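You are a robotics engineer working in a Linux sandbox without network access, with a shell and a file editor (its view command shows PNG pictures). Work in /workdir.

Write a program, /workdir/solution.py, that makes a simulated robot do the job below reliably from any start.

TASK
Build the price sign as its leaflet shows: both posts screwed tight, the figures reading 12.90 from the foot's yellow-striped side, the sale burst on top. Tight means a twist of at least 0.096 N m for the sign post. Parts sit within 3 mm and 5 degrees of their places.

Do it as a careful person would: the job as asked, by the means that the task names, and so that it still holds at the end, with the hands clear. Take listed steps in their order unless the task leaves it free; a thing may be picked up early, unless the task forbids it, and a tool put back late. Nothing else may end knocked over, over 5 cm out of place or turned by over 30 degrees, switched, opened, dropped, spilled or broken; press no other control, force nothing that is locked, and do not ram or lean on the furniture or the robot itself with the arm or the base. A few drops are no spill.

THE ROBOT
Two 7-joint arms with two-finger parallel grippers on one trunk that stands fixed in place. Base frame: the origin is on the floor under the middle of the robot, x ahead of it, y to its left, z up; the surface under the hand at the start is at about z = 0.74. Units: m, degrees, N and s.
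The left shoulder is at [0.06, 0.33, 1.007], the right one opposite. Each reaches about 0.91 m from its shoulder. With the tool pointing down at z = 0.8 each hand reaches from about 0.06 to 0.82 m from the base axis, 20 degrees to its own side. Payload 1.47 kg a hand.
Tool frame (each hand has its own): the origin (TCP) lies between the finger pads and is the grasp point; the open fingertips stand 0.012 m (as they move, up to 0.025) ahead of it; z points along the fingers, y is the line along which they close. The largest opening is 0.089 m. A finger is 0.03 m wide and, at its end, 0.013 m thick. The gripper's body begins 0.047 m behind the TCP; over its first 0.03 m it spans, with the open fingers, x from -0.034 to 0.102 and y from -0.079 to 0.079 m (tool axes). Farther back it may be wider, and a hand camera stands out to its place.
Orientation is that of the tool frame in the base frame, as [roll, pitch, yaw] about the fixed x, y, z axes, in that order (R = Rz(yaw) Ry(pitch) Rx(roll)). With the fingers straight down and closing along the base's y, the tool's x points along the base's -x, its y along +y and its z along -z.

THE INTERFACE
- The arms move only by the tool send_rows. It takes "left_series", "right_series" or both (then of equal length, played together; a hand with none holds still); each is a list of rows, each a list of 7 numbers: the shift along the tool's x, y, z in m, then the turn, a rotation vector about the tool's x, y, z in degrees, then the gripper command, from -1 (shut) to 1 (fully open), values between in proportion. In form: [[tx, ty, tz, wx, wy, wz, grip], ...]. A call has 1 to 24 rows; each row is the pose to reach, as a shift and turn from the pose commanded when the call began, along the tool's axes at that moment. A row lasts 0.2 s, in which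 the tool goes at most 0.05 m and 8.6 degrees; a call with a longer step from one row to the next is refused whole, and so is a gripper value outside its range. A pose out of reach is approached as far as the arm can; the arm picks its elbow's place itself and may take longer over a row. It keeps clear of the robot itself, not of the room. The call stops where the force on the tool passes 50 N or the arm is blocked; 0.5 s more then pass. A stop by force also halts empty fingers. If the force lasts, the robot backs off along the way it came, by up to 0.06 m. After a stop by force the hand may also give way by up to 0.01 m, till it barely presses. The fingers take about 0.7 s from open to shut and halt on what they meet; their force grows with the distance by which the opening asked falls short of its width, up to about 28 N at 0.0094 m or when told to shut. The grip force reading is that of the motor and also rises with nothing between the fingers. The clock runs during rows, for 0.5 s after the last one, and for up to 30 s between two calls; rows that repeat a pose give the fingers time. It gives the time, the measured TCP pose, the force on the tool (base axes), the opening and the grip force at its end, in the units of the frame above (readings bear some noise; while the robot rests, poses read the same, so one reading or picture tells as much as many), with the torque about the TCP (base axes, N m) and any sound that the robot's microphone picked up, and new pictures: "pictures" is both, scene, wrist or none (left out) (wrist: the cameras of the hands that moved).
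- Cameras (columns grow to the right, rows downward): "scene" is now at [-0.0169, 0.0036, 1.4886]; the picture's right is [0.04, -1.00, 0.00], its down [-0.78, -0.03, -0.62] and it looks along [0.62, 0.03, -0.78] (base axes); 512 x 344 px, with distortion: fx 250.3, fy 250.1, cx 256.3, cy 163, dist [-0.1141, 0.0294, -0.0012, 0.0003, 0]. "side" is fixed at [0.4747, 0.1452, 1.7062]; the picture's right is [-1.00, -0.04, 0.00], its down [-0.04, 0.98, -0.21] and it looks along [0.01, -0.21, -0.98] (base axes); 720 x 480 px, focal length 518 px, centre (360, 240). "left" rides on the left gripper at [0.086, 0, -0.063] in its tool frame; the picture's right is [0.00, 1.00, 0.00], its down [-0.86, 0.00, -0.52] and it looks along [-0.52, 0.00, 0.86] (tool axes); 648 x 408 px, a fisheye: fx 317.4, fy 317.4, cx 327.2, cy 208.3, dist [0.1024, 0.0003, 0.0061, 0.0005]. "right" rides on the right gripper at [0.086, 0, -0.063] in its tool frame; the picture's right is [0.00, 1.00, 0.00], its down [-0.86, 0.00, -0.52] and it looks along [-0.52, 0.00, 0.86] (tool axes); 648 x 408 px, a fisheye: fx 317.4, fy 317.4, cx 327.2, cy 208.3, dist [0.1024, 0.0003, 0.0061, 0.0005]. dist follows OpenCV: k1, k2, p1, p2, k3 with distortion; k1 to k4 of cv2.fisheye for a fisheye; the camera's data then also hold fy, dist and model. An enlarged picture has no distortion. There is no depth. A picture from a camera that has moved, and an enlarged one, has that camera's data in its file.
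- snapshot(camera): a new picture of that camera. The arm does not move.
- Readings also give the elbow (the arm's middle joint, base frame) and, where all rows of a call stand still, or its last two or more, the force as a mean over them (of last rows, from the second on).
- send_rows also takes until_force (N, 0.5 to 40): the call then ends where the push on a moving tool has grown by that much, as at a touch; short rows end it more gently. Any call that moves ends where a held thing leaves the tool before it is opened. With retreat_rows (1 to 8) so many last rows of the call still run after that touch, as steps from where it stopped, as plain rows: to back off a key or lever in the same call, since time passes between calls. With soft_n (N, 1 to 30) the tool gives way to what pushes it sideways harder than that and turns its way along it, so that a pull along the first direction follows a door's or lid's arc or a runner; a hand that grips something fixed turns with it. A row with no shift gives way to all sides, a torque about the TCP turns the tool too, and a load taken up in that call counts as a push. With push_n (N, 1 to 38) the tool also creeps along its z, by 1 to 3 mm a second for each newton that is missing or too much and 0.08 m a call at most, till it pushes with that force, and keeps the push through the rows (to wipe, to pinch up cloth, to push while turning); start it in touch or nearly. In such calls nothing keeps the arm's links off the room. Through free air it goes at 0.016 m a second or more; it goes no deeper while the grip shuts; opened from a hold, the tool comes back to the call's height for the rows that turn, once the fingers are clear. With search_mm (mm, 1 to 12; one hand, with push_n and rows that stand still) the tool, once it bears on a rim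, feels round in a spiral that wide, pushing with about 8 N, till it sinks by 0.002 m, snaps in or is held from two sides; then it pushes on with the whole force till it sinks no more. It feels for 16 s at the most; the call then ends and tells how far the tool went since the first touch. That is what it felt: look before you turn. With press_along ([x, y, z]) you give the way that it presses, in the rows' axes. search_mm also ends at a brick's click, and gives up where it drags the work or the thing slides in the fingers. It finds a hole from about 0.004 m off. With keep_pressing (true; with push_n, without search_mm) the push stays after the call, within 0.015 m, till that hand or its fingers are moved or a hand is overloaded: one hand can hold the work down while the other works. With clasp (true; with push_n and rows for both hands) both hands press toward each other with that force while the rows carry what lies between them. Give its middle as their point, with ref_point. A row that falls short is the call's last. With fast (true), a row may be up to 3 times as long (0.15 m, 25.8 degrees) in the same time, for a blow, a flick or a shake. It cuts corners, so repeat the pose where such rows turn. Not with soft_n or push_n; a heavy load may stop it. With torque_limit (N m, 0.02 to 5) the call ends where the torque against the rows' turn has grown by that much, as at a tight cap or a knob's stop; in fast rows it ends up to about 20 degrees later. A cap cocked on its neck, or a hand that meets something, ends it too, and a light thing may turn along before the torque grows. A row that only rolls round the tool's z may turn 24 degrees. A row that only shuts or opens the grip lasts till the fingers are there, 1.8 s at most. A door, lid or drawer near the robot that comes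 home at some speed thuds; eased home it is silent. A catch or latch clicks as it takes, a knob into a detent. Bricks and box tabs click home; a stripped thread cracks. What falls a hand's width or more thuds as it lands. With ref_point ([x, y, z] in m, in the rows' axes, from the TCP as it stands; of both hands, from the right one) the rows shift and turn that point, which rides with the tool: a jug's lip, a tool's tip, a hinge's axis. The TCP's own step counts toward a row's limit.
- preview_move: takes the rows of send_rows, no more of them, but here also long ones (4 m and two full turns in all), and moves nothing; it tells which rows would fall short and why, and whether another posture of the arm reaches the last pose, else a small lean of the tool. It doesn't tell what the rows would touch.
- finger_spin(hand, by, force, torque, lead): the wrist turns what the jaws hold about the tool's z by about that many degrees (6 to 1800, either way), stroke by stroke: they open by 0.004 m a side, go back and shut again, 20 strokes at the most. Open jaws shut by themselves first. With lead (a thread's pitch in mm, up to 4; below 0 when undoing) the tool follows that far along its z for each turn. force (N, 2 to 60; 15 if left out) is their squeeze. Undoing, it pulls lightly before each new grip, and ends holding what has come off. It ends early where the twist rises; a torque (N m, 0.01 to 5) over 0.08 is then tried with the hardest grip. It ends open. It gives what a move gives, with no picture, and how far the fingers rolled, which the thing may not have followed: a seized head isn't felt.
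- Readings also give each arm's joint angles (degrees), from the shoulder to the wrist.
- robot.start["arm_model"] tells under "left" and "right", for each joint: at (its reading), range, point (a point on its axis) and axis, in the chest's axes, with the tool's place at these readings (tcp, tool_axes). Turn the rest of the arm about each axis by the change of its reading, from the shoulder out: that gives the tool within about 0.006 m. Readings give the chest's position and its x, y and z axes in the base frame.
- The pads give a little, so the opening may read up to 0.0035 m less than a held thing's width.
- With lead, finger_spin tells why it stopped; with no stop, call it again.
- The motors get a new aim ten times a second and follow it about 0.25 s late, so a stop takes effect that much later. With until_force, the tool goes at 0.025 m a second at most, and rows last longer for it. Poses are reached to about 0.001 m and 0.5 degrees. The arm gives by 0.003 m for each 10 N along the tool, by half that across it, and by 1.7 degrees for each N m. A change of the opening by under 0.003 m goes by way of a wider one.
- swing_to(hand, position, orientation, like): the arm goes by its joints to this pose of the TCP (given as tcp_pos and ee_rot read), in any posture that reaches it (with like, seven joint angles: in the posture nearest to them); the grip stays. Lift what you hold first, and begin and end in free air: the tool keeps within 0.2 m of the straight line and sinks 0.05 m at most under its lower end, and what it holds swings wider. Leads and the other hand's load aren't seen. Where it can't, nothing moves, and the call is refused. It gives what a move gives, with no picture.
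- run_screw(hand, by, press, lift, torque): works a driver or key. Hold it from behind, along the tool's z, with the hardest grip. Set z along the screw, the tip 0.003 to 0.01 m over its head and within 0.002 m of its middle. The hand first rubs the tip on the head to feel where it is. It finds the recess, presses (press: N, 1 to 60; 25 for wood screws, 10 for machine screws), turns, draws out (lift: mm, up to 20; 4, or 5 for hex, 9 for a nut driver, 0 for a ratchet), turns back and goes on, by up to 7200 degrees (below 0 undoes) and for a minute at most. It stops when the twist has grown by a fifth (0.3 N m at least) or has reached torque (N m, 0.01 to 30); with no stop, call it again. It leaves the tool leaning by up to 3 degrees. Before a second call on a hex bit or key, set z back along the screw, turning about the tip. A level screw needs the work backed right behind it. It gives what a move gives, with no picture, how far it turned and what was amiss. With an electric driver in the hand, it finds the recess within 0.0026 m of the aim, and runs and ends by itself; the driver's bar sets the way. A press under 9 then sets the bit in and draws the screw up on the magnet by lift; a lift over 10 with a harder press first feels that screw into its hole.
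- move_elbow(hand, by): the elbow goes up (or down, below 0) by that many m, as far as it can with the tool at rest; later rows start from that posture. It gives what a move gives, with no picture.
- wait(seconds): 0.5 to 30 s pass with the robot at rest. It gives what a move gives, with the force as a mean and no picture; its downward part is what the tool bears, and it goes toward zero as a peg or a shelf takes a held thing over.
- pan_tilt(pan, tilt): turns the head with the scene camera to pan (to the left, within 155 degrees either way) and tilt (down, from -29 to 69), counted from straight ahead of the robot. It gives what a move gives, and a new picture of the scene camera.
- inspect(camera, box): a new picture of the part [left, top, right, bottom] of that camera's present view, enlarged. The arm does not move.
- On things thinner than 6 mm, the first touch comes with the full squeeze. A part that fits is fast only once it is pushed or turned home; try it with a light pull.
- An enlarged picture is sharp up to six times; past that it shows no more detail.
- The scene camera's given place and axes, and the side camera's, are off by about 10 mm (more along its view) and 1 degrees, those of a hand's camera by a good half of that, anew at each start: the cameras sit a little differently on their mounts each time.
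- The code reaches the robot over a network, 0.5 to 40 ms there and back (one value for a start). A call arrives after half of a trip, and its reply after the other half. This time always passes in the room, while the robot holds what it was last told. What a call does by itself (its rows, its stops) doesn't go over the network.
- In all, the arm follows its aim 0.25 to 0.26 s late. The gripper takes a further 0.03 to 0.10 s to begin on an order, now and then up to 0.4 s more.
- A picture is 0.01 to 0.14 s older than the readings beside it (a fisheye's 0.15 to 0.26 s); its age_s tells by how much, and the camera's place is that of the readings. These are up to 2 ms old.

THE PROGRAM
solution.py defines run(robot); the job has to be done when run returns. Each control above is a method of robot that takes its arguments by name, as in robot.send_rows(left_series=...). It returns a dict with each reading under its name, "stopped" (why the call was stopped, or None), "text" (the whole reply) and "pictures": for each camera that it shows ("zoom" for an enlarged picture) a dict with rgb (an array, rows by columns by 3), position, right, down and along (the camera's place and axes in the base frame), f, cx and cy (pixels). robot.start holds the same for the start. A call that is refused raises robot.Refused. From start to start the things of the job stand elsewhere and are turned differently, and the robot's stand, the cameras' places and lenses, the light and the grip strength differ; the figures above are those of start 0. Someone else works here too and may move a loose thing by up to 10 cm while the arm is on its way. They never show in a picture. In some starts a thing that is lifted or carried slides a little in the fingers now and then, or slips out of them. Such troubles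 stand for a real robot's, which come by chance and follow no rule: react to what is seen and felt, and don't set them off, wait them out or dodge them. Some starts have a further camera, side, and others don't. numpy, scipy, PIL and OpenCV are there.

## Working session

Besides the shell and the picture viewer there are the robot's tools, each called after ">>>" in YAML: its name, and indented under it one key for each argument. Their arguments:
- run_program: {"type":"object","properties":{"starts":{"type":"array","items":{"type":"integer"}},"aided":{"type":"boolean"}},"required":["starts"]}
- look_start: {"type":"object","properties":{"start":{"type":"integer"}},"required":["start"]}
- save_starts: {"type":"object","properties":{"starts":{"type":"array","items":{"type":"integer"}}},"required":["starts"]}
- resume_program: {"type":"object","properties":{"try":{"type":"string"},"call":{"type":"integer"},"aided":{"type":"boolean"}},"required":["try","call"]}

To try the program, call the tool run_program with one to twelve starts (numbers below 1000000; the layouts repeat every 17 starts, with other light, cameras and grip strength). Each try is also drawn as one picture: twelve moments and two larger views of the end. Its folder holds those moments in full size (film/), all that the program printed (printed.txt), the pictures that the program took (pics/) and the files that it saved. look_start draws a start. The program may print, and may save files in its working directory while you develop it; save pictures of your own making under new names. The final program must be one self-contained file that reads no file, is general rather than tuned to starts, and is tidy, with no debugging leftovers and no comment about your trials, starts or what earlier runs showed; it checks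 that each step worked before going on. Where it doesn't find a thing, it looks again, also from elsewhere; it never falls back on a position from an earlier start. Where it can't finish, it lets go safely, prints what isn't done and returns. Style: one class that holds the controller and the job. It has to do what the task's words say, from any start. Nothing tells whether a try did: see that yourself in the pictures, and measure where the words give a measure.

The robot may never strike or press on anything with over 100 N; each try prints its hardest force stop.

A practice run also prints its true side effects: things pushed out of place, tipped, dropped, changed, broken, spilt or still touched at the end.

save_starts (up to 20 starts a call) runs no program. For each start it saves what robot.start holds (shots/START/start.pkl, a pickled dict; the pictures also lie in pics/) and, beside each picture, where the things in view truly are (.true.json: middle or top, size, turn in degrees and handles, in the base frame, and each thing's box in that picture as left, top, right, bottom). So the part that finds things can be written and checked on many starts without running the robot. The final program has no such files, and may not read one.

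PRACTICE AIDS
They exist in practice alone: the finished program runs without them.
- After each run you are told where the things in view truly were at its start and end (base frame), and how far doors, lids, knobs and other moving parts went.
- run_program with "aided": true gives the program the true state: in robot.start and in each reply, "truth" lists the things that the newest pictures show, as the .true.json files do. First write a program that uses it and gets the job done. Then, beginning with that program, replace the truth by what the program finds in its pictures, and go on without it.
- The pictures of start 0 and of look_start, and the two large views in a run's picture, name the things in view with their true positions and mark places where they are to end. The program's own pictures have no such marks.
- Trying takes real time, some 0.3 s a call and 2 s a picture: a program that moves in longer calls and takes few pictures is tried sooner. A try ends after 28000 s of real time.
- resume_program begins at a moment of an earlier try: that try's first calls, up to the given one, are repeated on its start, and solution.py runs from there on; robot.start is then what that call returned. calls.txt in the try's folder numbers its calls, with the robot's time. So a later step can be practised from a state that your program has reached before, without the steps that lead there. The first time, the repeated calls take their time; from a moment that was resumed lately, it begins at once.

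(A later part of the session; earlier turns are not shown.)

```bash
cd /workdir && cat eye.py
```

```text
from ctl import *


class Eyes(Controller):
    # Taking pictures

    def turn_head(self, pan, tilt):
        picture = self.call("pan_tilt", pan=pan, tilt=tilt)["pictures"]["scene"]
        self.head = shift(*picture["position"])
        self.head[:3, :3] = Rotation.from_matrix(np.transpose([picture[axis] for axis in ("right", "down", "along")])).as_matrix()

    def robot_solids(self, hand, camera):
        """Solids that enclose what the camera can see of this arm."""
        fingers, body = hand_spheres(self.reading("gripper_width", hand))
        groups = [fingers[fingers[:, 1] * side > 0] for side in (-1, 1)] + [ball[None] for ball in body if camera != hand or ball[0] < 0.05]
        rays = np.array([ray for ray in product((-1, 0, 1), repeat=3) if any(ray)])
        rays = 1.15 * rays / np.linalg.norm(rays, axis=1, keepdims=True)
        solids = [apply(self.tool(hand), np.vstack([ball[:3] + ball[3] * rays for ball in group])) for group in groups]
        if camera == "scene":
            joints = arm_chain(self.arms[hand], self.reading("joint angles", hand)[None])[0][0]
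            solids += [np.vstack([joints[k] + 0.075 * rays for k in link]) for link in ((1, 3), (3, 5))]
        return solids

    def view(self, camera, point, radius):
        """An enlarged picture of what lies within the radius of the point."""
        pose = (self.head if camera == "scene" else self.tool(camera) @ HAND_CAMERA) @ self.mounts[camera]
        lens, local = self.lenses[camera], apply(inverse(pose), point)
        aside = np.hypot(*local[:2]) + 1e-9
        angle = np.arctan2(aside, local[2])
        half = max(45, lens.f * np.arctan(radius / np.linalg.norm(local)))
        pixel = np.clip(lens.centre + lens.f * angle * (1 + 0.15 * angle ** 2) * local[:2] / aside, 0, lens.size)
        box = [int(edge) for corner in (pixel - half, pixel + half) for edge in np.clip(corner, 0, lens.size)]
        picture = self.call("inspect", camera=camera, box=box)["pictures"]["zoom"]
        rgb = np.ascontiguousarray(picture["rgb"], np.uint8)
        view = Record(rgb=rgb, tints=tints(rgb), camera=pose, f=picture["f"], centre=np.array([picture["cx"], picture["cy"]]))
        solids = [solid for hand in HANDS if camera in ("scene", hand) for solid in self.robot_solids(hand, camera)]
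        ahead = [project(view, solid) for solid in solids if apply(inverse(pose), solid)[:, 2].min() > 0.01]
        view.free = cv2.erode(~silhouette(rgb.shape[:2], ahead), np.ones((5, 5)), borderValue=0)
        return view

    def views_of(self, thing, count, distance=0.21, radius=None, taken=()):
        """Pictures of the thing by the working hand, from sides that differ from each other and from those taken."""
        point, views = middle_of(thing), []
        ways = np.array(list(product(range(0, 360, 20), (32, 47, 60, 72), (0, 0.07, 0.15))))
        poses = np.array([view_pose(point, azimuth, elevation, distance + extra) for azimuth, elevation, extra in ways])
        cameras = (poses @ HAND_CAMERA)[:, :3, 3]
        sights = unit(cameras - point)
        looks = looks_of(thing.kind, thing.pose)
        marks = apply(thing.pose, np.vstack([solid for solids in looks.values() for solid in solids]))
        costs = self.strain(self.hand, poses, self.reading("gripper_width") if self.load else FULL_OPENING, margin=0.025, load=self.load)
        costs += 14 * ways[:, 2] + 0.7 * (ways[:, 1] < 40)
        if thing.kind in (TILE, BURST):
            costs += 1.5 * ramp(np.abs(sights @ thing.pose[:3, 1]), 0.35, 0.1)
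        for index in np.flatnonzero(np.isfinite(costs)):
            costs[index] += 5 * hidden(cameras[index], marks, self.others(thing)).mean()
            if "pale" in looks:
                backdrop = marks - sights[index] * (marks[:, 2:] - TABLE) / sights[index, 2]
                costs[index] += 1.5 * hidden(cameras[index], backdrop, [self.leaflet]).mean()
        while len(views) < count and np.isfinite(costs).any():
            overlap = [3 * ramp(sights @ unit(view.camera[:3, 3] - point), 0.45, 1) ** 2 for view in [*taken, *views]]
            front = 1.5 * ramp(sights @ thing.pose[:3, 1], -0.5, -0.2) * (thing.kind is TILE and not overlap)
            index = np.argmin(costs + sum(overlap) + front + np.array([gap(self.tool(), pose)[1] for pose in poses]) / 400)
            costs[index] = np.inf
            if self.travel(poses[index]):
                if self.opening[self.hand] < FULL_OPENING and not self.load:
                    self.jaws(FULL_OPENING)
                views.append(self.view(self.hand, point, radius or thing.kind.radius + 0.05))
        return views

    # Finding things

    def guesses(self, views, thing, point, radius, step, count):
        """Likely poses of the thing within the radius of the point, with their scores, best first."""
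        kind, found = thing.kind, []
        views = [without_lookalikes(view, kind, self.others(thing)) for view in views]
        pitch = min(15, np.degrees(6 * step / min(kind.radius, 0.25)))
        for attitude, height in product(kind.attitudes, (0, 0.016)) if kind.grasps and self.steps else [(kind.attitudes[0], 0)]:
            round_about = kind is POST and is_upright(attitude)
            poses = [shift(*point[:2], TABLE + height) @ turn(z=a) @ attitude for a in np.arange(0, 360, 360 if round_about else pitch)]
            for _, pose in search(views, kind, poses, radius, step, count):
                spot = pose @ inverse(attitude)
                found += search(views, kind, [spot @ turn(z=a * pitch / 2) @ attitude for a in range(-3, 4)], 7 * step, 0.6 * step)
        return sorted(found, key=lambda guess: -guess[0])

    def spot(self, thing):
        """Takes the thing's place from the head's overview, or from a look to either side if that doesn't show it."""
        thing.lost = True
        for pan in (0, 25, -25):
            point = np.array([0.55, pan / 100, TABLE])
            if pan:
                self.turn_head(pan, 48)
            view = self.view("scene", point, 0.6) if pan else self.overview
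            score, thing.pose = self.guesses([view], thing, point, 0.45, 0.004, 3)[0]
            if score > 0.4:
                thing.lost = False
                return
        raise Mishap(f"the {thing.kind.name} is not to be seen")

    def patches(self, point):
        """Spots that cover the work area, the nearest to the point first."""
        spots = np.array([(x, y, TABLE) for x, y in product(np.arange(0.3, 1, 0.16), np.arange(-0.56, 0.6, 0.16))])
        spots = spots[self.outside(spots) < 0.12]
        return spots[np.argsort(np.linalg.norm(spots - point, axis=1))]

    def likely(self, thing, guesses, least, count):
        """The best of the guesses that lie in the work area, one for each spot."""
        chosen = []
        for score, pose in sorted(guesses, key=lambda guess: -guess[0]):
            middle = apply(pose, thing.kind.middle)
            if score > least and self.outside(middle) < 0.15 and all(np.linalg.norm(middle - other) > 0.035 for other, _ in chosen):
                chosen.append((middle, pose))
        return [pose for _, pose in chosen[:count]]

    def head_guesses(self, thing, spots, count):
        """Likely poses of the thing in close looks that the head takes at these spots."""
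        self.park()
        self.turn_head(0, 48)
        guesses = [guess for spot in spots for guess in self.guesses([self.view("scene", spot, thing.kind.radius + 0.15)], thing, spot, 0.11, 0.0025, 2)]
        yield from self.likely(thing, guesses, 0.3, count)

    def hand_guesses(self, thing, spots):
        """Likely poses of the thing in pictures that the hands take of these spots."""
        for spot in spots:
            self.use(self.nearer_hand(spot))
            views = self.views_of(Record(kind=RAIL, pose=shift(*spot)), 2, 0.3, 0.2)
            yield from self.likely(thing, [guess for view in views for guess in self.guesses([view], thing, spot, 0.13, 0.0025, 1)], 0.35, 2)

    def calibrate(self, hand):
        """Finds how the hand's camera sits on its mount, from pictures of the foot, the rail and the rack."""
        self.use(hand)
        marks, views = [self.foot, self.rail, self.rack], []
        for thing, count, distance in ((self.rack, 3, 0.22), (self.rail, 1, 0.3), (self.foot, 1, 0.32), (self.foot, 2, 0.23)):
            views += self.views_of(thing, count, distance, 0.65 * distance, views[-1:])
        before = self.foot.pose[:3, 3] + self.rail.pose[:3, 3]
        self.mounts[hand] = self.mounts[hand] @ adjust(views, marks[:2], self.others(), ON_TABLE, (80, 80, 60, 40, 24), mount_spread=(7, 7, 7, 0.4, 0.4, 0.4))
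        self.rack.pose = shift(*(self.foot.pose[:3, 3] + self.rail.pose[:3, 3] - before) / 2) @ self.rack.pose
        self.mounts[hand] = self.mounts[hand] @ adjust(views, marks, self.others(), ON_TABLE, (30, 20, 12, 6, 3, 3), mount_spread=(7, 7, 7, 1, 1, 1))
        if min(agreement(views, thing, self.others())[0] for thing in marks) < 0.5:
            self.mounts[hand] = np.eye(4)
            raise Mishap("the pictures of the table disagree")
        return views

    def read_rack(self, views):
        """The pose of each figure's tile in the rack; a tile that the views don't show well gets a closer look."""
        def scores(poses):
            return np.array([[legibility(views, pose, figure, self.others()) for pose in poses] for figure in STROKES])

        sides = [[self.rack.pose @ flip @ shift(x, 0, HOLDER_FLOOR) for x in RACK_SLOTS] for flip in RACK.flips]
        poses = max(sides, key=lambda poses: scores(poses).max(0).sum())
        for pose, score in zip(poses, scores(poses).max(0)):
            if score < 0.7:
                self.use(self.nearer_hand(pose[:3, 3]))
                views = views + self.views_of(Record(kind=TILE, pose=pose), 1)
        table = scores(poses)
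        rows, columns = linear_sum_assignment(-table)
        if min(score for figure, score in zip(STROKES, table[rows, columns]) if figure in SOCKETS) < 0.55:
            raise Mishap("the figures cannot be read")
        return {figure: poses[column] for figure, column in zip(STROKES, columns)}

    def survey(self, pan=0):
        """Finds all things on the table and calibrates the three cameras on them."""
        def thing(kind, pose=None, **traits):
            self.things.append(Record(kind=kind, pose=pose, lost=pose is None, placed=False, doubt=None, **traits))
            return self.things[-1]

        for self.hand in HANDS:
            self.park()
        self.things = []
        self.turn_head(pan, 48)
        self.overview = self.view("scene", (0.55, 0, TABLE), 0.6)
        self.leaflet, self.rack, self.foot, self.rail, self.stand, self.holder = map(thing, (LEAFLET, FULL_RACK, FOOT, RAIL, FULL_STAND, FULL_HOLDER))
        for found in self.things[:-1]:
            self.spot(found)
        self.holder.pose = self.rack.pose
        self.holder.pose = next(self.head_guesses(self.holder, self.patches(middle_of(self.rack)), 1), self.rack.pose)
        self.holder.lost = False
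        views = [view for hand in HANDS[::-1] for view in self.calibrate(hand)]
        marks = [self.foot, self.rail, self.rack]
        for chosen, reaches in ((marks[:2], (24, 16, 10)), (marks, (6, 4, 3))):
            self.mounts["scene"] = self.mounts["scene"] @ adjust([self.overview], chosen, self.others(), (0,) * 6, reaches, mount_spread=(7, 7, 12, 1, 1, 1))
        self.spot(self.leaflet)
        adjust([self.overview], [self.leaflet], self.others(), ON_TABLE, (4, 3))
        self.spot(self.stand)
        self.holder.lost = True
        for found in (self.holder, self.stand):
            self.locate(found)
        self.stand.pose = shift(*self.stand.pose[:2, 3], TABLE) @ turn(z=yaw_of(self.stand.pose))
        self.park()
        self.turn_head(0, 48)
        views += [self.view("scene", apply(self.rack.pose, (x, 0, 0.04)), 0.12) for x in (-0.1, 0.1)]
        self.tiles = {figure: thing(TILE, pose, figure=figure) for figure, pose in self.read_rack(views).items()}
        self.posts = [thing(POST, self.holder.pose @ shift(x, 0, HOLDER_FLOOR)) for x in PEGS]
        self.burst = thing(BURST, self.stand.pose @ shift(z=HOLDER_FLOOR))
        self.rack.kind, self.holder.kind, self.stand.kind = RACK, HOLDER, STAND

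    def seat_of(self, part):
        return part.base.pose @ part.seat

    def berths(self, part):
        """The free places of the part's holder."""
        holder, places = {TILE.name: (self.rack, RACK_SLOTS), POST.name: (self.holder, PEGS),
                          BURST.name: (self.stand, [0])}.get(part.kind.name, (self.rack, []))
        spots = [holder.pose @ shift(x, 0, HOLDER_FLOOR) for x in places]
        return [spot for spot in spots if all(np.linalg.norm(middle_of(other) - apply(spot, other.kind.middle)) > 0.02
                                              for other in self.others(part) if other.kind is part.kind)]

    def sockets(self, part):
        """All places that hold the part upright: in its holder, and in the sign as far as that is built."""
        like = [step for step in self.steps if step.kind is part.kind and (step is part or not step.placed)]
        seats = [self.seat_of(step) for step in like if step.base is self.foot or step.base.placed]
        return self.berths(part) + seats + [shift(z=THREAD) @ seat for seat in seats if part.kind is POST]

    def fit(self, views, thing, start, reaches):
        """The thing's outline fitted to the views from this start, and set into the place or on the level that it is at."""
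        kind, others, trial = thing.kind, self.others(thing), Record(kind=thing.kind, pose=start)

        def rated(trial, favour=0.0):
            twin = any(other.kind is kind and np.linalg.norm(middle_of(other) - middle_of(trial)) < 0.012 for other in others)
            trial.share, trial.evidence = (0, -np.inf) if twin else agreement(views, trial, others, favour)
            return trial

        def socketed(pose):
            places = [place @ flip for place in self.sockets(thing) for flip in kind.flips if sits(kind, pose, place @ flip)]
            if not places:
                return None
            held = Record(kind=kind, pose=min(places, key=lambda place: np.linalg.norm(place[:3, 3] - pose[:3, 3])))
            adjust(views, [held], others, (2, 2, 0, kind.play, 0, kind is RAIL), (12, 8, 4, 3), held.pose)
            return rated(held, 0.1)

        if not kind.grasps:
            adjust(views, [trial], others, (25, 25, 0, kind.play, 0, 4), reaches, start)
            return rated(trial)
        standing_post = kind is POST and is_upright(start)
        adjust(views, [trial], others, ANYHOW[:3] + (0,) * 3 if standing_post else ANYHOW, reaches)
        if kind is POST:
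            trial.pose = unrolled(trial.pose)
        if held := socketed(trial.pose):
            return held
        if (level := levelled(kind, trial.pose)) is not None:
            trial.pose = level
            adjust(views, [trial], others, (3, 3, 0, 0, 0, 0 if standing_post else 3), (4, 3))
        return max(filter(None, (rated(trial), socketed(start))), key=lambda trial: trial.evidence)

    def accept(self, views, thing, trial):
        """Takes over the measured pose; a tile is turned the way that its figure shows."""
        thing.pose, thing.lost = trial.pose, False
        if thing.kind is TILE:
            scores = [legibility(views, trial.pose @ flip, thing.figure, self.others(thing)) for flip in TILE.flips]
            thing.pose = trial.pose @ TILE.flips[np.argmax(np.add(scores, (0.02, 0, 0, 0)))]
        if thing is self.foot:
            for part in self.steps:
                part.pose = self.seat_of(part) if part.placed else part.pose

    def examine(self, thing):
        """Measures the thing from close by; False if it isn't near where it was thought to be."""
        views = self.views_of(thing, 2)
        if len(views) < 2 and not self.load:
            self.use(HANDS[self.hand == "left"])
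            views += self.views_of(thing, 2 - len(views), taken=views)
        if not views:
            return False
        best = self.fit(views, thing, thing.pose, (24, 12, 6, 3))
        if best.share < 0.6 or thing.lost or gap(best.pose, thing.pose)[0] > 0.004:
            views += self.views_of(thing, 1, 0.24, thing.kind.radius + 0.09, views)
            point = middle_of(thing)
            starts = [pose for _, pose in self.guesses(views, thing, point, 0.08, 0.002, 2)[:6]]
            starts += [place for place in self.sockets(thing) if np.linalg.norm(place[:3, 3] - point) < 0.15]
            trials = [self.fit(views, thing, start, (36, 24, 16, 10, 6, 3)) for start in [thing.pose, best.pose] + starts]
            best = max(trials, key=lambda trial: trial.evidence)
        if best.share < thing.kind.least_share:
            return False
        self.accept(views, thing, best)
        return True

    def locate(self, thing):
        """Measures the thing; if it isn't where it was, looks for it with the head and then with the hands."""
        if not thing.lost and self.examine(thing):
            return
        thing.lost, thing.placed = True, False
        last, spots = thing.pose, self.patches(middle_of(thing))
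        for guesses in (self.head_guesses(thing, spots, 2), [last], self.hand_guesses(thing, spots)):
            for thing.pose in guesses:
                if self.examine(thing):
                    return
        raise Unfinished(f"the {thing.kind.name} cannot be found")

    def glance(self, thing):
        """Refines the thing's place by a picture from where the hand is; returns how well the picture bears that place out."""
        view = self.view(self.hand, middle_of(thing), thing.kind.radius + 0.04)
        trial, others = Record(kind=thing.kind, pose=thing.pose), self.others(thing)
        adjust([view], [trial], others, (1, 1, 0, 0, 0, 0.5) if thing.placed else (4, 4, 0, 0, 0, 2))
        share = agreement([view], trial, others)[0] * (gap(trial.pose, thing.pose)[0] < 0.004)
        if share > 0.62:
            self.accept([view], thing, trial)
        return share

    def confirm(self, thing):
        """Checks that the thing has stayed in its place; a poor picture will do if a closer look has borne out one like it."""
        pose, doubt = thing.pose, thing.doubt
        least = 0.6 * doubt.share if doubt and gap(doubt.pose, pose)[0] < 0.004 else 0.62
        share = self.glance(thing)
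        thing.doubt = Record(pose=pose, share=share) if share < least else None
        if thing.doubt:
            raise Mishap(f"the {thing.kind.name} is not where it was")

    def gauge(self):
        """Measures how far the held part has slid and turned between the fingers, if the picture shows it."""
        load, tool = self.load, self.tool()
        kind, others = load.part.kind, self.others(load.part)
        views, trials = [without_lookalikes(self.view(self.hand, middle_of(load.part), kind.radius + 0.04), kind, others)], []
        pads = tool @ shift(z=FINGERTIP - 0.01) @ turn(y=np.degrees(np.arctan2(-tool[2, 0], -tool[2, 2])))
        swivel = 0.1 if load.firm and kind is not RAIL else 5
        for slide, angle in product(np.arange(0, 0.034, 0.004), (0, -8, 8) if swivel > 1 else (0,)):
            trial = Record(kind=kind, pose=pads @ turn(y=angle) @ inverse(pads) @ shift(z=-slide) @ load.part.pose)
            adjust(views, [trial], others, (0.3, 0.7, 2, 0, swivel, 0), pivot=pads)
            trial.share, trial.evidence = agreement(views, trial, others)
            trials.append(trial)
        most = max(trial.evidence for trial in trials)
        best = next(trial for trial in trials if trial.evidence >= most - 0.08 * abs(most) - 1)
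        if best.share > 0.5:
            grasp = inverse(best.pose) @ tool
            load.grasp = grasp @ shift(y=(inverse(grasp) @ load.grasp)[1, 3])
        return best.share > 0.5
```

```bash
cd /workdir && cat job.py
```

```text
from eye import *


class Job(Eyes):
    # Planning

    def bare(self, points):
        """Which points lie over the table's plain wood, or over a part that stood on it at the start."""
        wood = cv2.morphologyEx(self.overview.tints["wood"], cv2.MORPH_CLOSE, cv2.getStructuringElement(cv2.MORPH_ELLIPSE, (21, 21)))
        ground = points * (1, 1, 0) + (0, 0, TABLE)
        return (sample(wood, project(self.overview, ground)).reshape(points.shape[:-1]) > 0.5) & (self.outside(ground) < 0.068)

    def table_rests(self, part, attitude, count):
        """Poses in which the part has room on the bare table, mostly near by."""
        margin = 0.028 if is_upright(attitude) else 0.008
        spots = np.array([shift(x, y, TABLE) for x, y in product(np.arange(0.3, 0.8, 0.02), np.arange(-0.36, 0.37, 0.02))])
        spots = spots[(self.distances(spots[:, :3, 3], [part], table=False) > margin + 0.01) & self.bare(spots[:, :3, 3])]
        poses = (spots[:, None] @ np.array([turn(z=yaw_of(self.rack.pose) + a) @ attitude for a in range(0, 360, 30)])).reshape(-1, 4, 4)
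        points = part.kind.marks @ poses[:, :3, :3].transpose(0, 2, 1) + poses[:, None, :3, 3]
        outward = points - points.mean(1, keepdims=True)
        fringe = points + 0.7 * margin * outward / np.linalg.norm(outward[..., :2] + 1e-9, axis=2, keepdims=True)
        poses = poses[(self.distances(points, [part], table=False).min(1) > margin) & self.bare(fringe).all(1)]
        order = np.linalg.norm(poses[:, :3, 3] - part.pose[:3, 3], axis=1) + np.random.default_rng(0).exponential(1.5, len(poses))
        return list(poses[order.argsort()[:count]])

    def rests(self, part):
        """Places where the part can be put down in order to take it anew, and whether each is a socket."""
        kind = part.kind
        berths = [berth @ turn(z=a) for berth in self.berths(part) for a in (kind.turns if kind is POST else (0, 180))]
        if kind is POST and self.load and self.load.misfits:
            berths = []
        ways = [kind.attitudes[0]] if kind in (RAIL, POST) else []
        if not is_upright(part.pose):
            ways += [kind.attitudes[1] @ turn(z=a) for a in (0, 180)]
        loose = [pose for way in ways for pose in self.table_rests(part, way, 150 if kind is RAIL and is_upright(way) else 36)]
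        return [(pose, True) for pose in berths] + [(pose, False) for pose in loose]

    def grasp_costs(self, part, poses, grasps):
        """Cost, by pose of the part, hand and grasp, of holding it there and of lifting it clear."""
        tools = np.array(poses)[:, None] @ np.array([grasp.pose for grasp in grasps])
        costs = np.full((len(poses), len(HANDS), len(grasps)), np.inf)
        lost, part.lost = part.lost, True
        for (index, hand), (opening, firm) in product(enumerate(HANDS), {(grasp.opening, grasp.firm) for grasp in grasps}):
            chosen = np.array([(grasp.opening, grasp.firm) == (opening, firm) for grasp in grasps]) & (tools[..., 2, 2] < -0.1)
            for rise in (0, part.kind.depth + HOVER):
                if chosen.any():
                    cost = self.strain(hand, shift(z=rise) @ tools[chosen], opening, margin=0 if firm else -0.0015)
                    costs[:, index][chosen] = cost + (costs[:, index][chosen] if rise else 0)
                    chosen[chosen] = np.isfinite(cost)
        part.lost = lost
        return costs + 4 * (1 - np.abs(tools[:, None, :, 2, 2])) + [0 if grasp.firm else 3 for grasp in grasps]

    def plan(self, part, relay=True, aside=False):
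        """The cheapest first move towards the part's seat: straight there, or to a rest on the way."""
        kind = part.kind
        grasps = kind.grasps + ([Record(**vars(self.load), pose=self.load.grasp)] if self.load else [])
        takes = [part.pose]
        if kind is RAIL and is_upright(part.pose):
            takes += [part.pose @ shift(z=0.03) @ turn(x=a) @ shift(z=-0.028) for a in (-16, -8, 8, 16)]
        take = self.grasp_costs(part, takes, grasps)
        take[1:] += 3
        if self.load:
            take[:] = np.inf
            take[0, HANDS.index(self.hand), -1] = 0
        goals = [(self.seat_of(part) @ turn(z=a), True) for a in kind.turns]
        costs = self.grasp_costs(part, [pose for pose, _ in goals], grasps) + [0 if grasp.firm else np.inf for grasp in grasps]
        onward = costs.min(0)
        final = not aside and np.isfinite(take.min(0) + onward).any()
        if not final and relay and (goals := self.rests(part) or goals):
            poses = np.array([pose for pose, _ in goals])
            holding = self.grasp_costs(part, poses, grasps) + 2 * np.linalg.norm(poses[:, :3, 3] - part.pose[:3, 3], axis=1)[:, None, None]
            holding[[not socket for _, socket in goals]] += 1
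            if self.load:
                onward[:, -1] = np.inf
            else:
                holding[alike(poses, part.pose, 0.015)] = np.inf
            for _ in range(3):
                costs = holding + (holding + onward).min((1, 2), keepdims=True) + 5
                onward = np.minimum(onward, costs.min(0))
        total = costs + take.min(0)
        goal, hand, grasp = np.unravel_index(total.argmin(), total.shape)
        return Record(cost=total.min(), hand=HANDS[hand], grasp=grasps[grasp], take=inverse(part.pose) @ takes[take[:, hand, grasp].argmin()],
                      goal=goals[goal][0], socket=goals[goal][1], final=final, onward=onward)

    def slides(self, part):
        """Poses to which a lying part can be slid in a straight line, on what it lies on or down from that to the table."""
        marks = apply(part.pose, np.vstack([part.kind.weight, part.kind.marks]))
        marks[:, 2] = np.maximum(marks[:, 2], middle_of(part)[2] + 0.001)
        least = min(0.002, self.distances(marks, [part], table=False).min() - 0.001)
        for heading in range(0, 360, 15):
            for length in np.arange(0.015, 0.2, 0.015):
                way = turn(z=heading)[:3, 0] * length
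                if self.distances(marks + way, [part], table=False).min() < least:
                    break
                pose, ground = shift(*way) @ part.pose, (marks + way) * (1, 1, 0) + (0, 0, TABLE + 0.003)
                borne = self.distances(ground, [part], table=False) == 0
                if borne[0]:
                    yield pose
                elif not borne.any() and self.bare(ground).all():
                    yield set_on(part.kind, laid_level(part.kind, pose), TABLE)

    def best_slide(self, part, onward):
        """A way to slide the part under the shut fingertips to where it can be taken, or at least has more room."""
        kind, poses = part.kind, np.array(list(self.slides(part)))
        if not len(poses):
            return None
        points = poses[:, :3, :3] @ kind.weight + poses[:, :3, 3]
        ways = (points - apply(part.pose, kind.weight)) * (1, 1, 0)
        takes = self.grasp_costs(part, poses, kind.grasps) + onward
        costs = np.minimum(takes.min((1, 2)), 60) + 12 / (0.5 + np.isfinite(takes).sum((1, 2))) + 15 * np.linalg.norm(ways, axis=1)
        costs -= 60 * np.minimum(0.1, self.distances(points + (0, 0, 0.06), [part], table=False))
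        top = apply(part.pose, kind.weight) + (0, 0, np.min(np.ptp(kind.corners, axis=0) / (2 * np.abs(part.pose[2, :3]) + 1e-9)))
        for way, lead in product(ways[costs.argsort()[:30]], (0, 0.5, 1)):
            presses = shift(*top + unit(way) * lead * kind.face) @ PRESSES
            stages = [presses @ shift(z=-0.04)] + [shift(*way * share) @ presses for share in (0, 0.3, 0.6, 1)]
            strains = np.array([sum(self.strain(hand, stage, 0, part) for stage in stages) + 3 * presses[:, 2, 2] for hand in HANDS])
            if np.isfinite(strains).any():
                hand, press = np.unravel_index(strains.argmin(), strains.shape)
                return Record(hand=HANDS[hand], press=presses[press], way=way)
        return None

    def spin_pose(self, hand, post):
        """Where the hand has room to turn a quarter each way round the seated post, and at what cost."""
        poses = np.array([self.seat_of(post) @ pinch((0, 0, 0.024), a, 0) for a in range(0, 360, 10)])
        costs = self.strain(hand, poses, 0.03, post)
        windows = np.max([np.roll(costs, k) for k in range(-9, 10)], 0) + costs
        return windows.min(), poses[windows.argmin()]

    def hardship(self, foot_pose):
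        """How hard the posts and the burst would be to fit with the foot standing there."""
        before = [(thing, thing.pose) for thing in self.things]
        self.foot.pose = foot_pose
        cost = sum(min(self.spin_pose(hand, post)[0] for hand in HANDS) for post in self.posts)
        for part in self.steps[:-1]:
            part.pose = self.seat_of(part)
        if np.isfinite(cost):
            cost += self.plan(self.burst, relay=False).cost
        for thing, pose in before:
            thing.pose = pose
        return cost

    def stretch(self, foot_pose):
        """The larger of the studs' distances from the nearer shoulder."""
        return max(min(np.linalg.norm((apply(foot_pose, (x, 0, 0)) - arm.points[0])[:2]) for arm in self.arms.values()) for x in STUDS)

    def pulls(self):
        """Ways to draw the foot along by a stud; it trails behind the hand like a cart."""
        rim = np.array([(x, y, 0.005) for x in np.linspace(-0.1, 0.1, 11) for y in np.linspace(-0.045, 0.045, 5)])

        def room(pose, *without):
            return self.distances(apply(pose, rim), (self.foot, *without), table=False).min()

        least = min(0.012, room(self.foot.pose) - 0.001)
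        for stud, heading in product(STUDS, range(0, 360, 15)):
            way, pose, blocked = turn(z=heading)[:3, 0], self.foot.pose, False
            grips = np.array([hand_pose((0, 0, 0), heading + side) for side in (-90, 90)])
            for length in np.arange(0.015, 0.14, 0.015):
                swerve = np.degrees(0.015 * (way @ pose[:3, 1]) / FOOT_TRAIL) * np.sign(stud)
                pose = shift(*way * 0.015) @ pose @ shift(x=stud) @ turn(z=swerve) @ shift(x=-stud)
                if room(pose, self.rail) < least:
                    break
                blocked = blocked or room(pose) < least
                yield Record(stud=(stud, 0, FOOT_TOP + FINGERTIP + 0.002), way=way * length, grips=grips, pose=pose,
                             blocked=blocked, cost=10 * length + 1.5 * blocked + 200 * max(0, self.stretch(pose) - 0.68))

    def best_pull(self):
        found = []
        for pull in sorted(self.pulls(), key=lambda pull: pull.cost):
            grips = shift(*apply(self.foot.pose, pull.stud)) @ pull.grips
            costs = np.array([self.strain(hand, grips, 0.03) + self.strain(hand, shift(*pull.way) @ grips, 0.008, self.foot)
                              for hand in HANDS])
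            if np.isfinite(costs).any():
                hand, side = np.unravel_index(costs.argmin(), costs.shape)
                pull.hand, pull.grip = HANDS[hand], pull.grips[side]
                pull.cost += min(20, self.hardship(pull.pose))
                found.append(pull)
                if len(found) == 24:
                    break
        return min(found, key=lambda pull: pull.cost, default=None)

    # Handling the parts

    def grip(self, thing, grasp_at, width, opening):
        """Comes down on the thing and shuts the fingers on it; grasp_at gives the tool's pose for the thing as it stands."""
        self.jaws(opening)
        self.reach(shift(z=0.035) @ grasp_at() @ shift(z=-0.02))
        if thing in (self.foot, self.rail):
            self.confirm(thing)
        goal = grasp_at()
        self.settle(shift(z=0.01) @ goal @ shift(z=-0.02))
        if self.line(goal, 0.005, until_force=4):
            self.rise(0.001)
        else:
            self.settle(goal)
        if gap(self.tool(), goal)[0] > 0.005 or abs(self.jaws(0) - width) > 0.003:
            self.shunned[self.hand].append((goal, 1.5))
            raise Mishap(f"the fingers missed the {thing.kind.name}")

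    def withdraw(self):
        """Takes the open fingers back off the part and up."""
        self.line(self.tool() @ shift(z=-0.02), 0.01)
        self.rise(0.04)

    def take(self, part, move):
        grasp = move.grasp
        self.grip(part, lambda: part.pose @ move.take @ grasp.pose, grasp.width, grasp.opening)
        self.load = Record(part=part, grasp=grasp.pose, width=grasp.width, opening=grasp.opening, firm=grasp.firm, misfits=0)
        self.rise(part.kind.depth + HOVER)

    def lower(self, part, move, place):
        """Lets the held part down into the place, feeling for the opening if it meets the rim; returns whether it is in."""
        goal = place @ self.load.grasp
        depth = part.kind.depth if move.socket else 0
        above, below = shift(z=depth + 0.003) @ goal, shift(z=-0.025) @ goal
        if not self.line(above, 0.005, until_force=3):
            self.settle(above)
            self.line(below, 0.002, until_force=3)
        if not move.socket:
            return True
        bottom = goal[2, 3] + THREAD * (part.kind is POST and move.final)
        entered = bottom + 0.003 if part.kind is RAIL else above[2, 3] - 0.006
        if bottom + 0.002 < self.tool()[2, 3] < above[2, 3] + 0.001:
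            self.line(below, 0.002, until_force=4)
        height = self.tool()[2, 3]
        if height > above[2, 3] + 0.001:
            self.load.grasp = shift(z=height - above[2, 3] + 0.003) @ self.load.grasp
            self.load.misfits += 2 * (part.kind is POST)
        elif height > entered:
            stopped = self.rows([self.tool()] * 2, push_n=6, search_mm=4, press_along=(-self.tool()[2, :3]).tolist())
            return self.tool()[2, 3] < entered or part.kind is not RAIL and "sank" in (stopped or "")
        return height < entered

    def put(self, part, move):
        """Carries the held part to the move's goal and lets go of it there, if it goes in."""
        load, place = self.load, move.goal
        turned = inverse(self.seat_of(part)) @ place @ turn(z=(0, 0.7, -0.7)[load.misfits % 3])
        hover = shift(z=part.kind.depth + HOVER)
        self.reach(shift(z=0.025 * (part.kind is POST and load.firm)) @ hover @ place @ load.grasp)
        if move.final:
            self.confirm(self.foot)
            if part.base is self.rail:
                self.glance(self.rail)
            place = self.seat_of(part) @ turned
        if part.kind is not POST:
            self.gauge()
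        self.settle(hover @ place @ load.grasp)
        if not self.lower(part, move, place) and load.misfits < 5:
            load.misfits += 1
            return self.rise(part.kind.depth + HOVER)
        part.pose, self.load = place, None
        self.jaws(min(load.opening, load.width + 0.012))
        if part.kind is POST and move.final:
            self.screw(part)
        self.withdraw()

    def screw(self, post):
        """Turns the post, which stands between the open fingers, till it is tight."""
        pose = self.spin_pose(self.hand, post)[1]
        pose[:2, 3] = self.tool()[:2, 3]
        if self.swing(shift(z=self.tool()[2, 3] - pose[2, 3]) @ pose):
            self.settle(pose)
        for _ in range(2):
            stopped = self.call("finger_spin", hand=self.hand, by=1440, lead=1.25, torque=0.14)["stopped"]
            post.tight = "torque" in (stopped or "")
            if post.tight:
                break
        self.jaws(0.036)

    def tighten(self, post):
        """Screws in a post that stands loose on its stud."""
        self.use(min(HANDS, key=lambda hand: self.spin_pose(hand, post)[0]))
        self.grip(post, lambda: self.spin_pose(self.hand, post)[1], 0.02, 0.036)
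        self.jaws(0.032)
        self.screw(post)
        self.withdraw()

    def slide(self, part, onward):
        """Slides a lying part that the fingers cannot take to a better place."""
        move = None if self.load or is_upright(part.pose) else self.best_slide(part, onward)
        if move is None:
            raise Unfinished(f"the {part.kind.name} cannot be brought to its place")
        self.use(move.hand)
        self.jaws(0)
        self.reach(move.press @ shift(z=-0.04))
        self.settle(move.press @ shift(z=-0.012))
        if self.line(shift(z=-0.008) @ move.press, 0.002, until_force=2):
            path = between(self.tool(), shift(*move.way) @ self.tool(), 0.01)
            self.rows(path, push_n=3, press_along=(-self.tool()[2, :3]).tolist())
            part.pose = shift(*move.way) @ part.pose
        self.rise(0.004)
        self.withdraw()

    def at_seat(self, part):
        flips = [UPRIGHT] if part.kind is TILE else [UPRIGHT, shift(z=THREAD)] if part.kind is POST else part.kind.flips
        return any(sits(part.kind, part.pose, self.seat_of(part) @ flip) for flip in flips)

    def check(self, part):
        """Measures the part and notes whether it is in its place in the sign."""
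        self.locate(part)
        part.placed = self.at_seat(part) and (part.kind is not POST or part.tight)
        if part.placed and part is self.rail and part.pose[:3, 0] @ self.foot.pose[:3, 0] < 0:
            part.pose = part.pose @ turn(z=180)
        return part.placed

    def advance(self, part, aside=False):
        """Moves the part into its seat, or one step towards it."""
        if not self.load:
            if not part.lost:
                self.use(self.plan(part, aside=aside).hand)
            if self.check(part):
                return
        if not self.load and part.kind is POST and self.at_seat(part):
            self.tighten(part)
        else:
            move = self.plan(part, aside=aside)
            if np.isinf(move.cost):
                return self.slide(part, move.onward)
            self.use(move.hand)
            if not self.load:
                self.take(part, move)
            self.put(part, move)
            if self.load or not move.final:
                return
        if not self.check(part):
            raise Mishap(f"the {part.kind.name} is not in its place")

    def draw_foot_near(self):
        """Draws the foot a step towards the robot if the arms could not work on it; returns whether it may stay."""
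        if self.hardship(self.foot.pose) < 6 and self.stretch(self.foot.pose) < 0.7:
            return True
        pull = self.best_pull()
        if pull is None:
            return True
        if pull.blocked:
            self.things.append(Record(kind=FOOT, pose=pull.pose, lost=False))
            try:
                self.advance(self.rail, aside=True)
            finally:
                self.things.pop()
            return False
        self.use(pull.hand)
        self.grip(self.foot, lambda: shift(*apply(self.foot.pose, pull.stud)) @ pull.grip, 0.008, 0.024)
        self.line(shift(*pull.way) @ self.tool(), 0.006)
        self.jaws(0.03)
        self.withdraw()
        self.foot.pose = pull.pose
        self.locate(self.foot)
        return False

    def review(self):
        """Measures the foot, and every part on the posts, anew."""
        self.locate(self.foot)
        for part in self.steps[len(self.posts):]:
            if part.placed and not self.load:
                self.check(part)

    def set_down(self):
        """Lowers whatever is between the fingers till it touches something, and lets go of it."""
        self.load = None
        if self.opening[self.hand] == 0 and self.reading("gripper_width") > 0.003:
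            self.line(shift(z=-0.2) @ self.tool(), 0.005, until_force=2)
        self.jaws(self.reading("gripper_width") + 0.014)
        if self.tool()[2, 3] < TABLE + 0.25:
            self.withdraw()

    def recover(self):
        """After a mishap: gets the hand clear and sees how the sign stands."""
        if self.load:
            self.rise(0.03)
        else:
            self.set_down()
        for part in self.steps:
            if part.lost:
                self.locate(part)
        self.review()

    def get_ready(self):
        """Surveys the table, with the head turned another way each time that this fails."""
        for pan in (0, 12, -12, 6, -6):
            with suppress(Mishap, Unfinished, self.robot.Refused):
                return self.survey(pan)
        raise Unfinished("the things on the table cannot be made out")

    def lay_out(self):
        """Gives each part its seat, and lists the parts in the leaflet's order."""
        figures = [self.tiles[figure] for figure in SOCKETS]
        for post, x in zip(self.posts, STUDS):
            post.base, post.seat, post.tight = self.foot, shift(x, 0, FOOT_TOP), False
        self.rail.base, self.rail.seat = self.foot, shift(z=FOOT_TOP + POST_BODY)
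        for part, x in zip(figures + [self.burst], [*SOCKETS.values(), 0]):
            part.base, part.seat = self.rail, shift(x, 0, SOCKET_FLOOR)
        self.steps = self.posts + [self.rail] + figures + [self.burst]

    def work(self):
        """Does the next thing that is to do; returns whether the sign is finished."""
        part = next((part for part in self.steps if not part.placed), None)
        if self.load:
            held = self.load.part
            self.advance(held, aside=self.load.misfits >= 3 or held is not part or not self.within_reach)
        elif not self.within_reach:
            self.within_reach = self.draw_foot_near()
        elif part:
            self.advance(part)
        else:
            self.review()
            return all(part.placed for part in self.steps)
        return False

    def build(self):
        """Works till the sign is finished, and starts afresh from what it sees after each mishap."""
        self.get_ready()
        self.lay_out()
        trouble = None
        for _ in range(70):
            try:
                if trouble:
                    self.recover()
                    trouble = None
                if self.work():
                    return
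            except (Mishap, self.robot.Refused) as mishap:
                trouble = mishap
                self.log("MISHAP", mishap)
        raise Unfinished(trouble or "the parts do not stay in their places")

    def run(self):
        try:
            self.build()
            print("The sign is built.")
        except Unfinished as reason:
            missing = [f"{part.kind.name} {getattr(part, 'figure', '')}".strip() for part in self.steps if not part.placed]
            print(f"Not done, because {reason}. Still to be fitted: {', '.join(missing) or 'everything'}.")
            with suppress(self.robot.Refused):
                self.set_down()
        with suppress(Mishap, self.robot.Refused):
            self.park()
```

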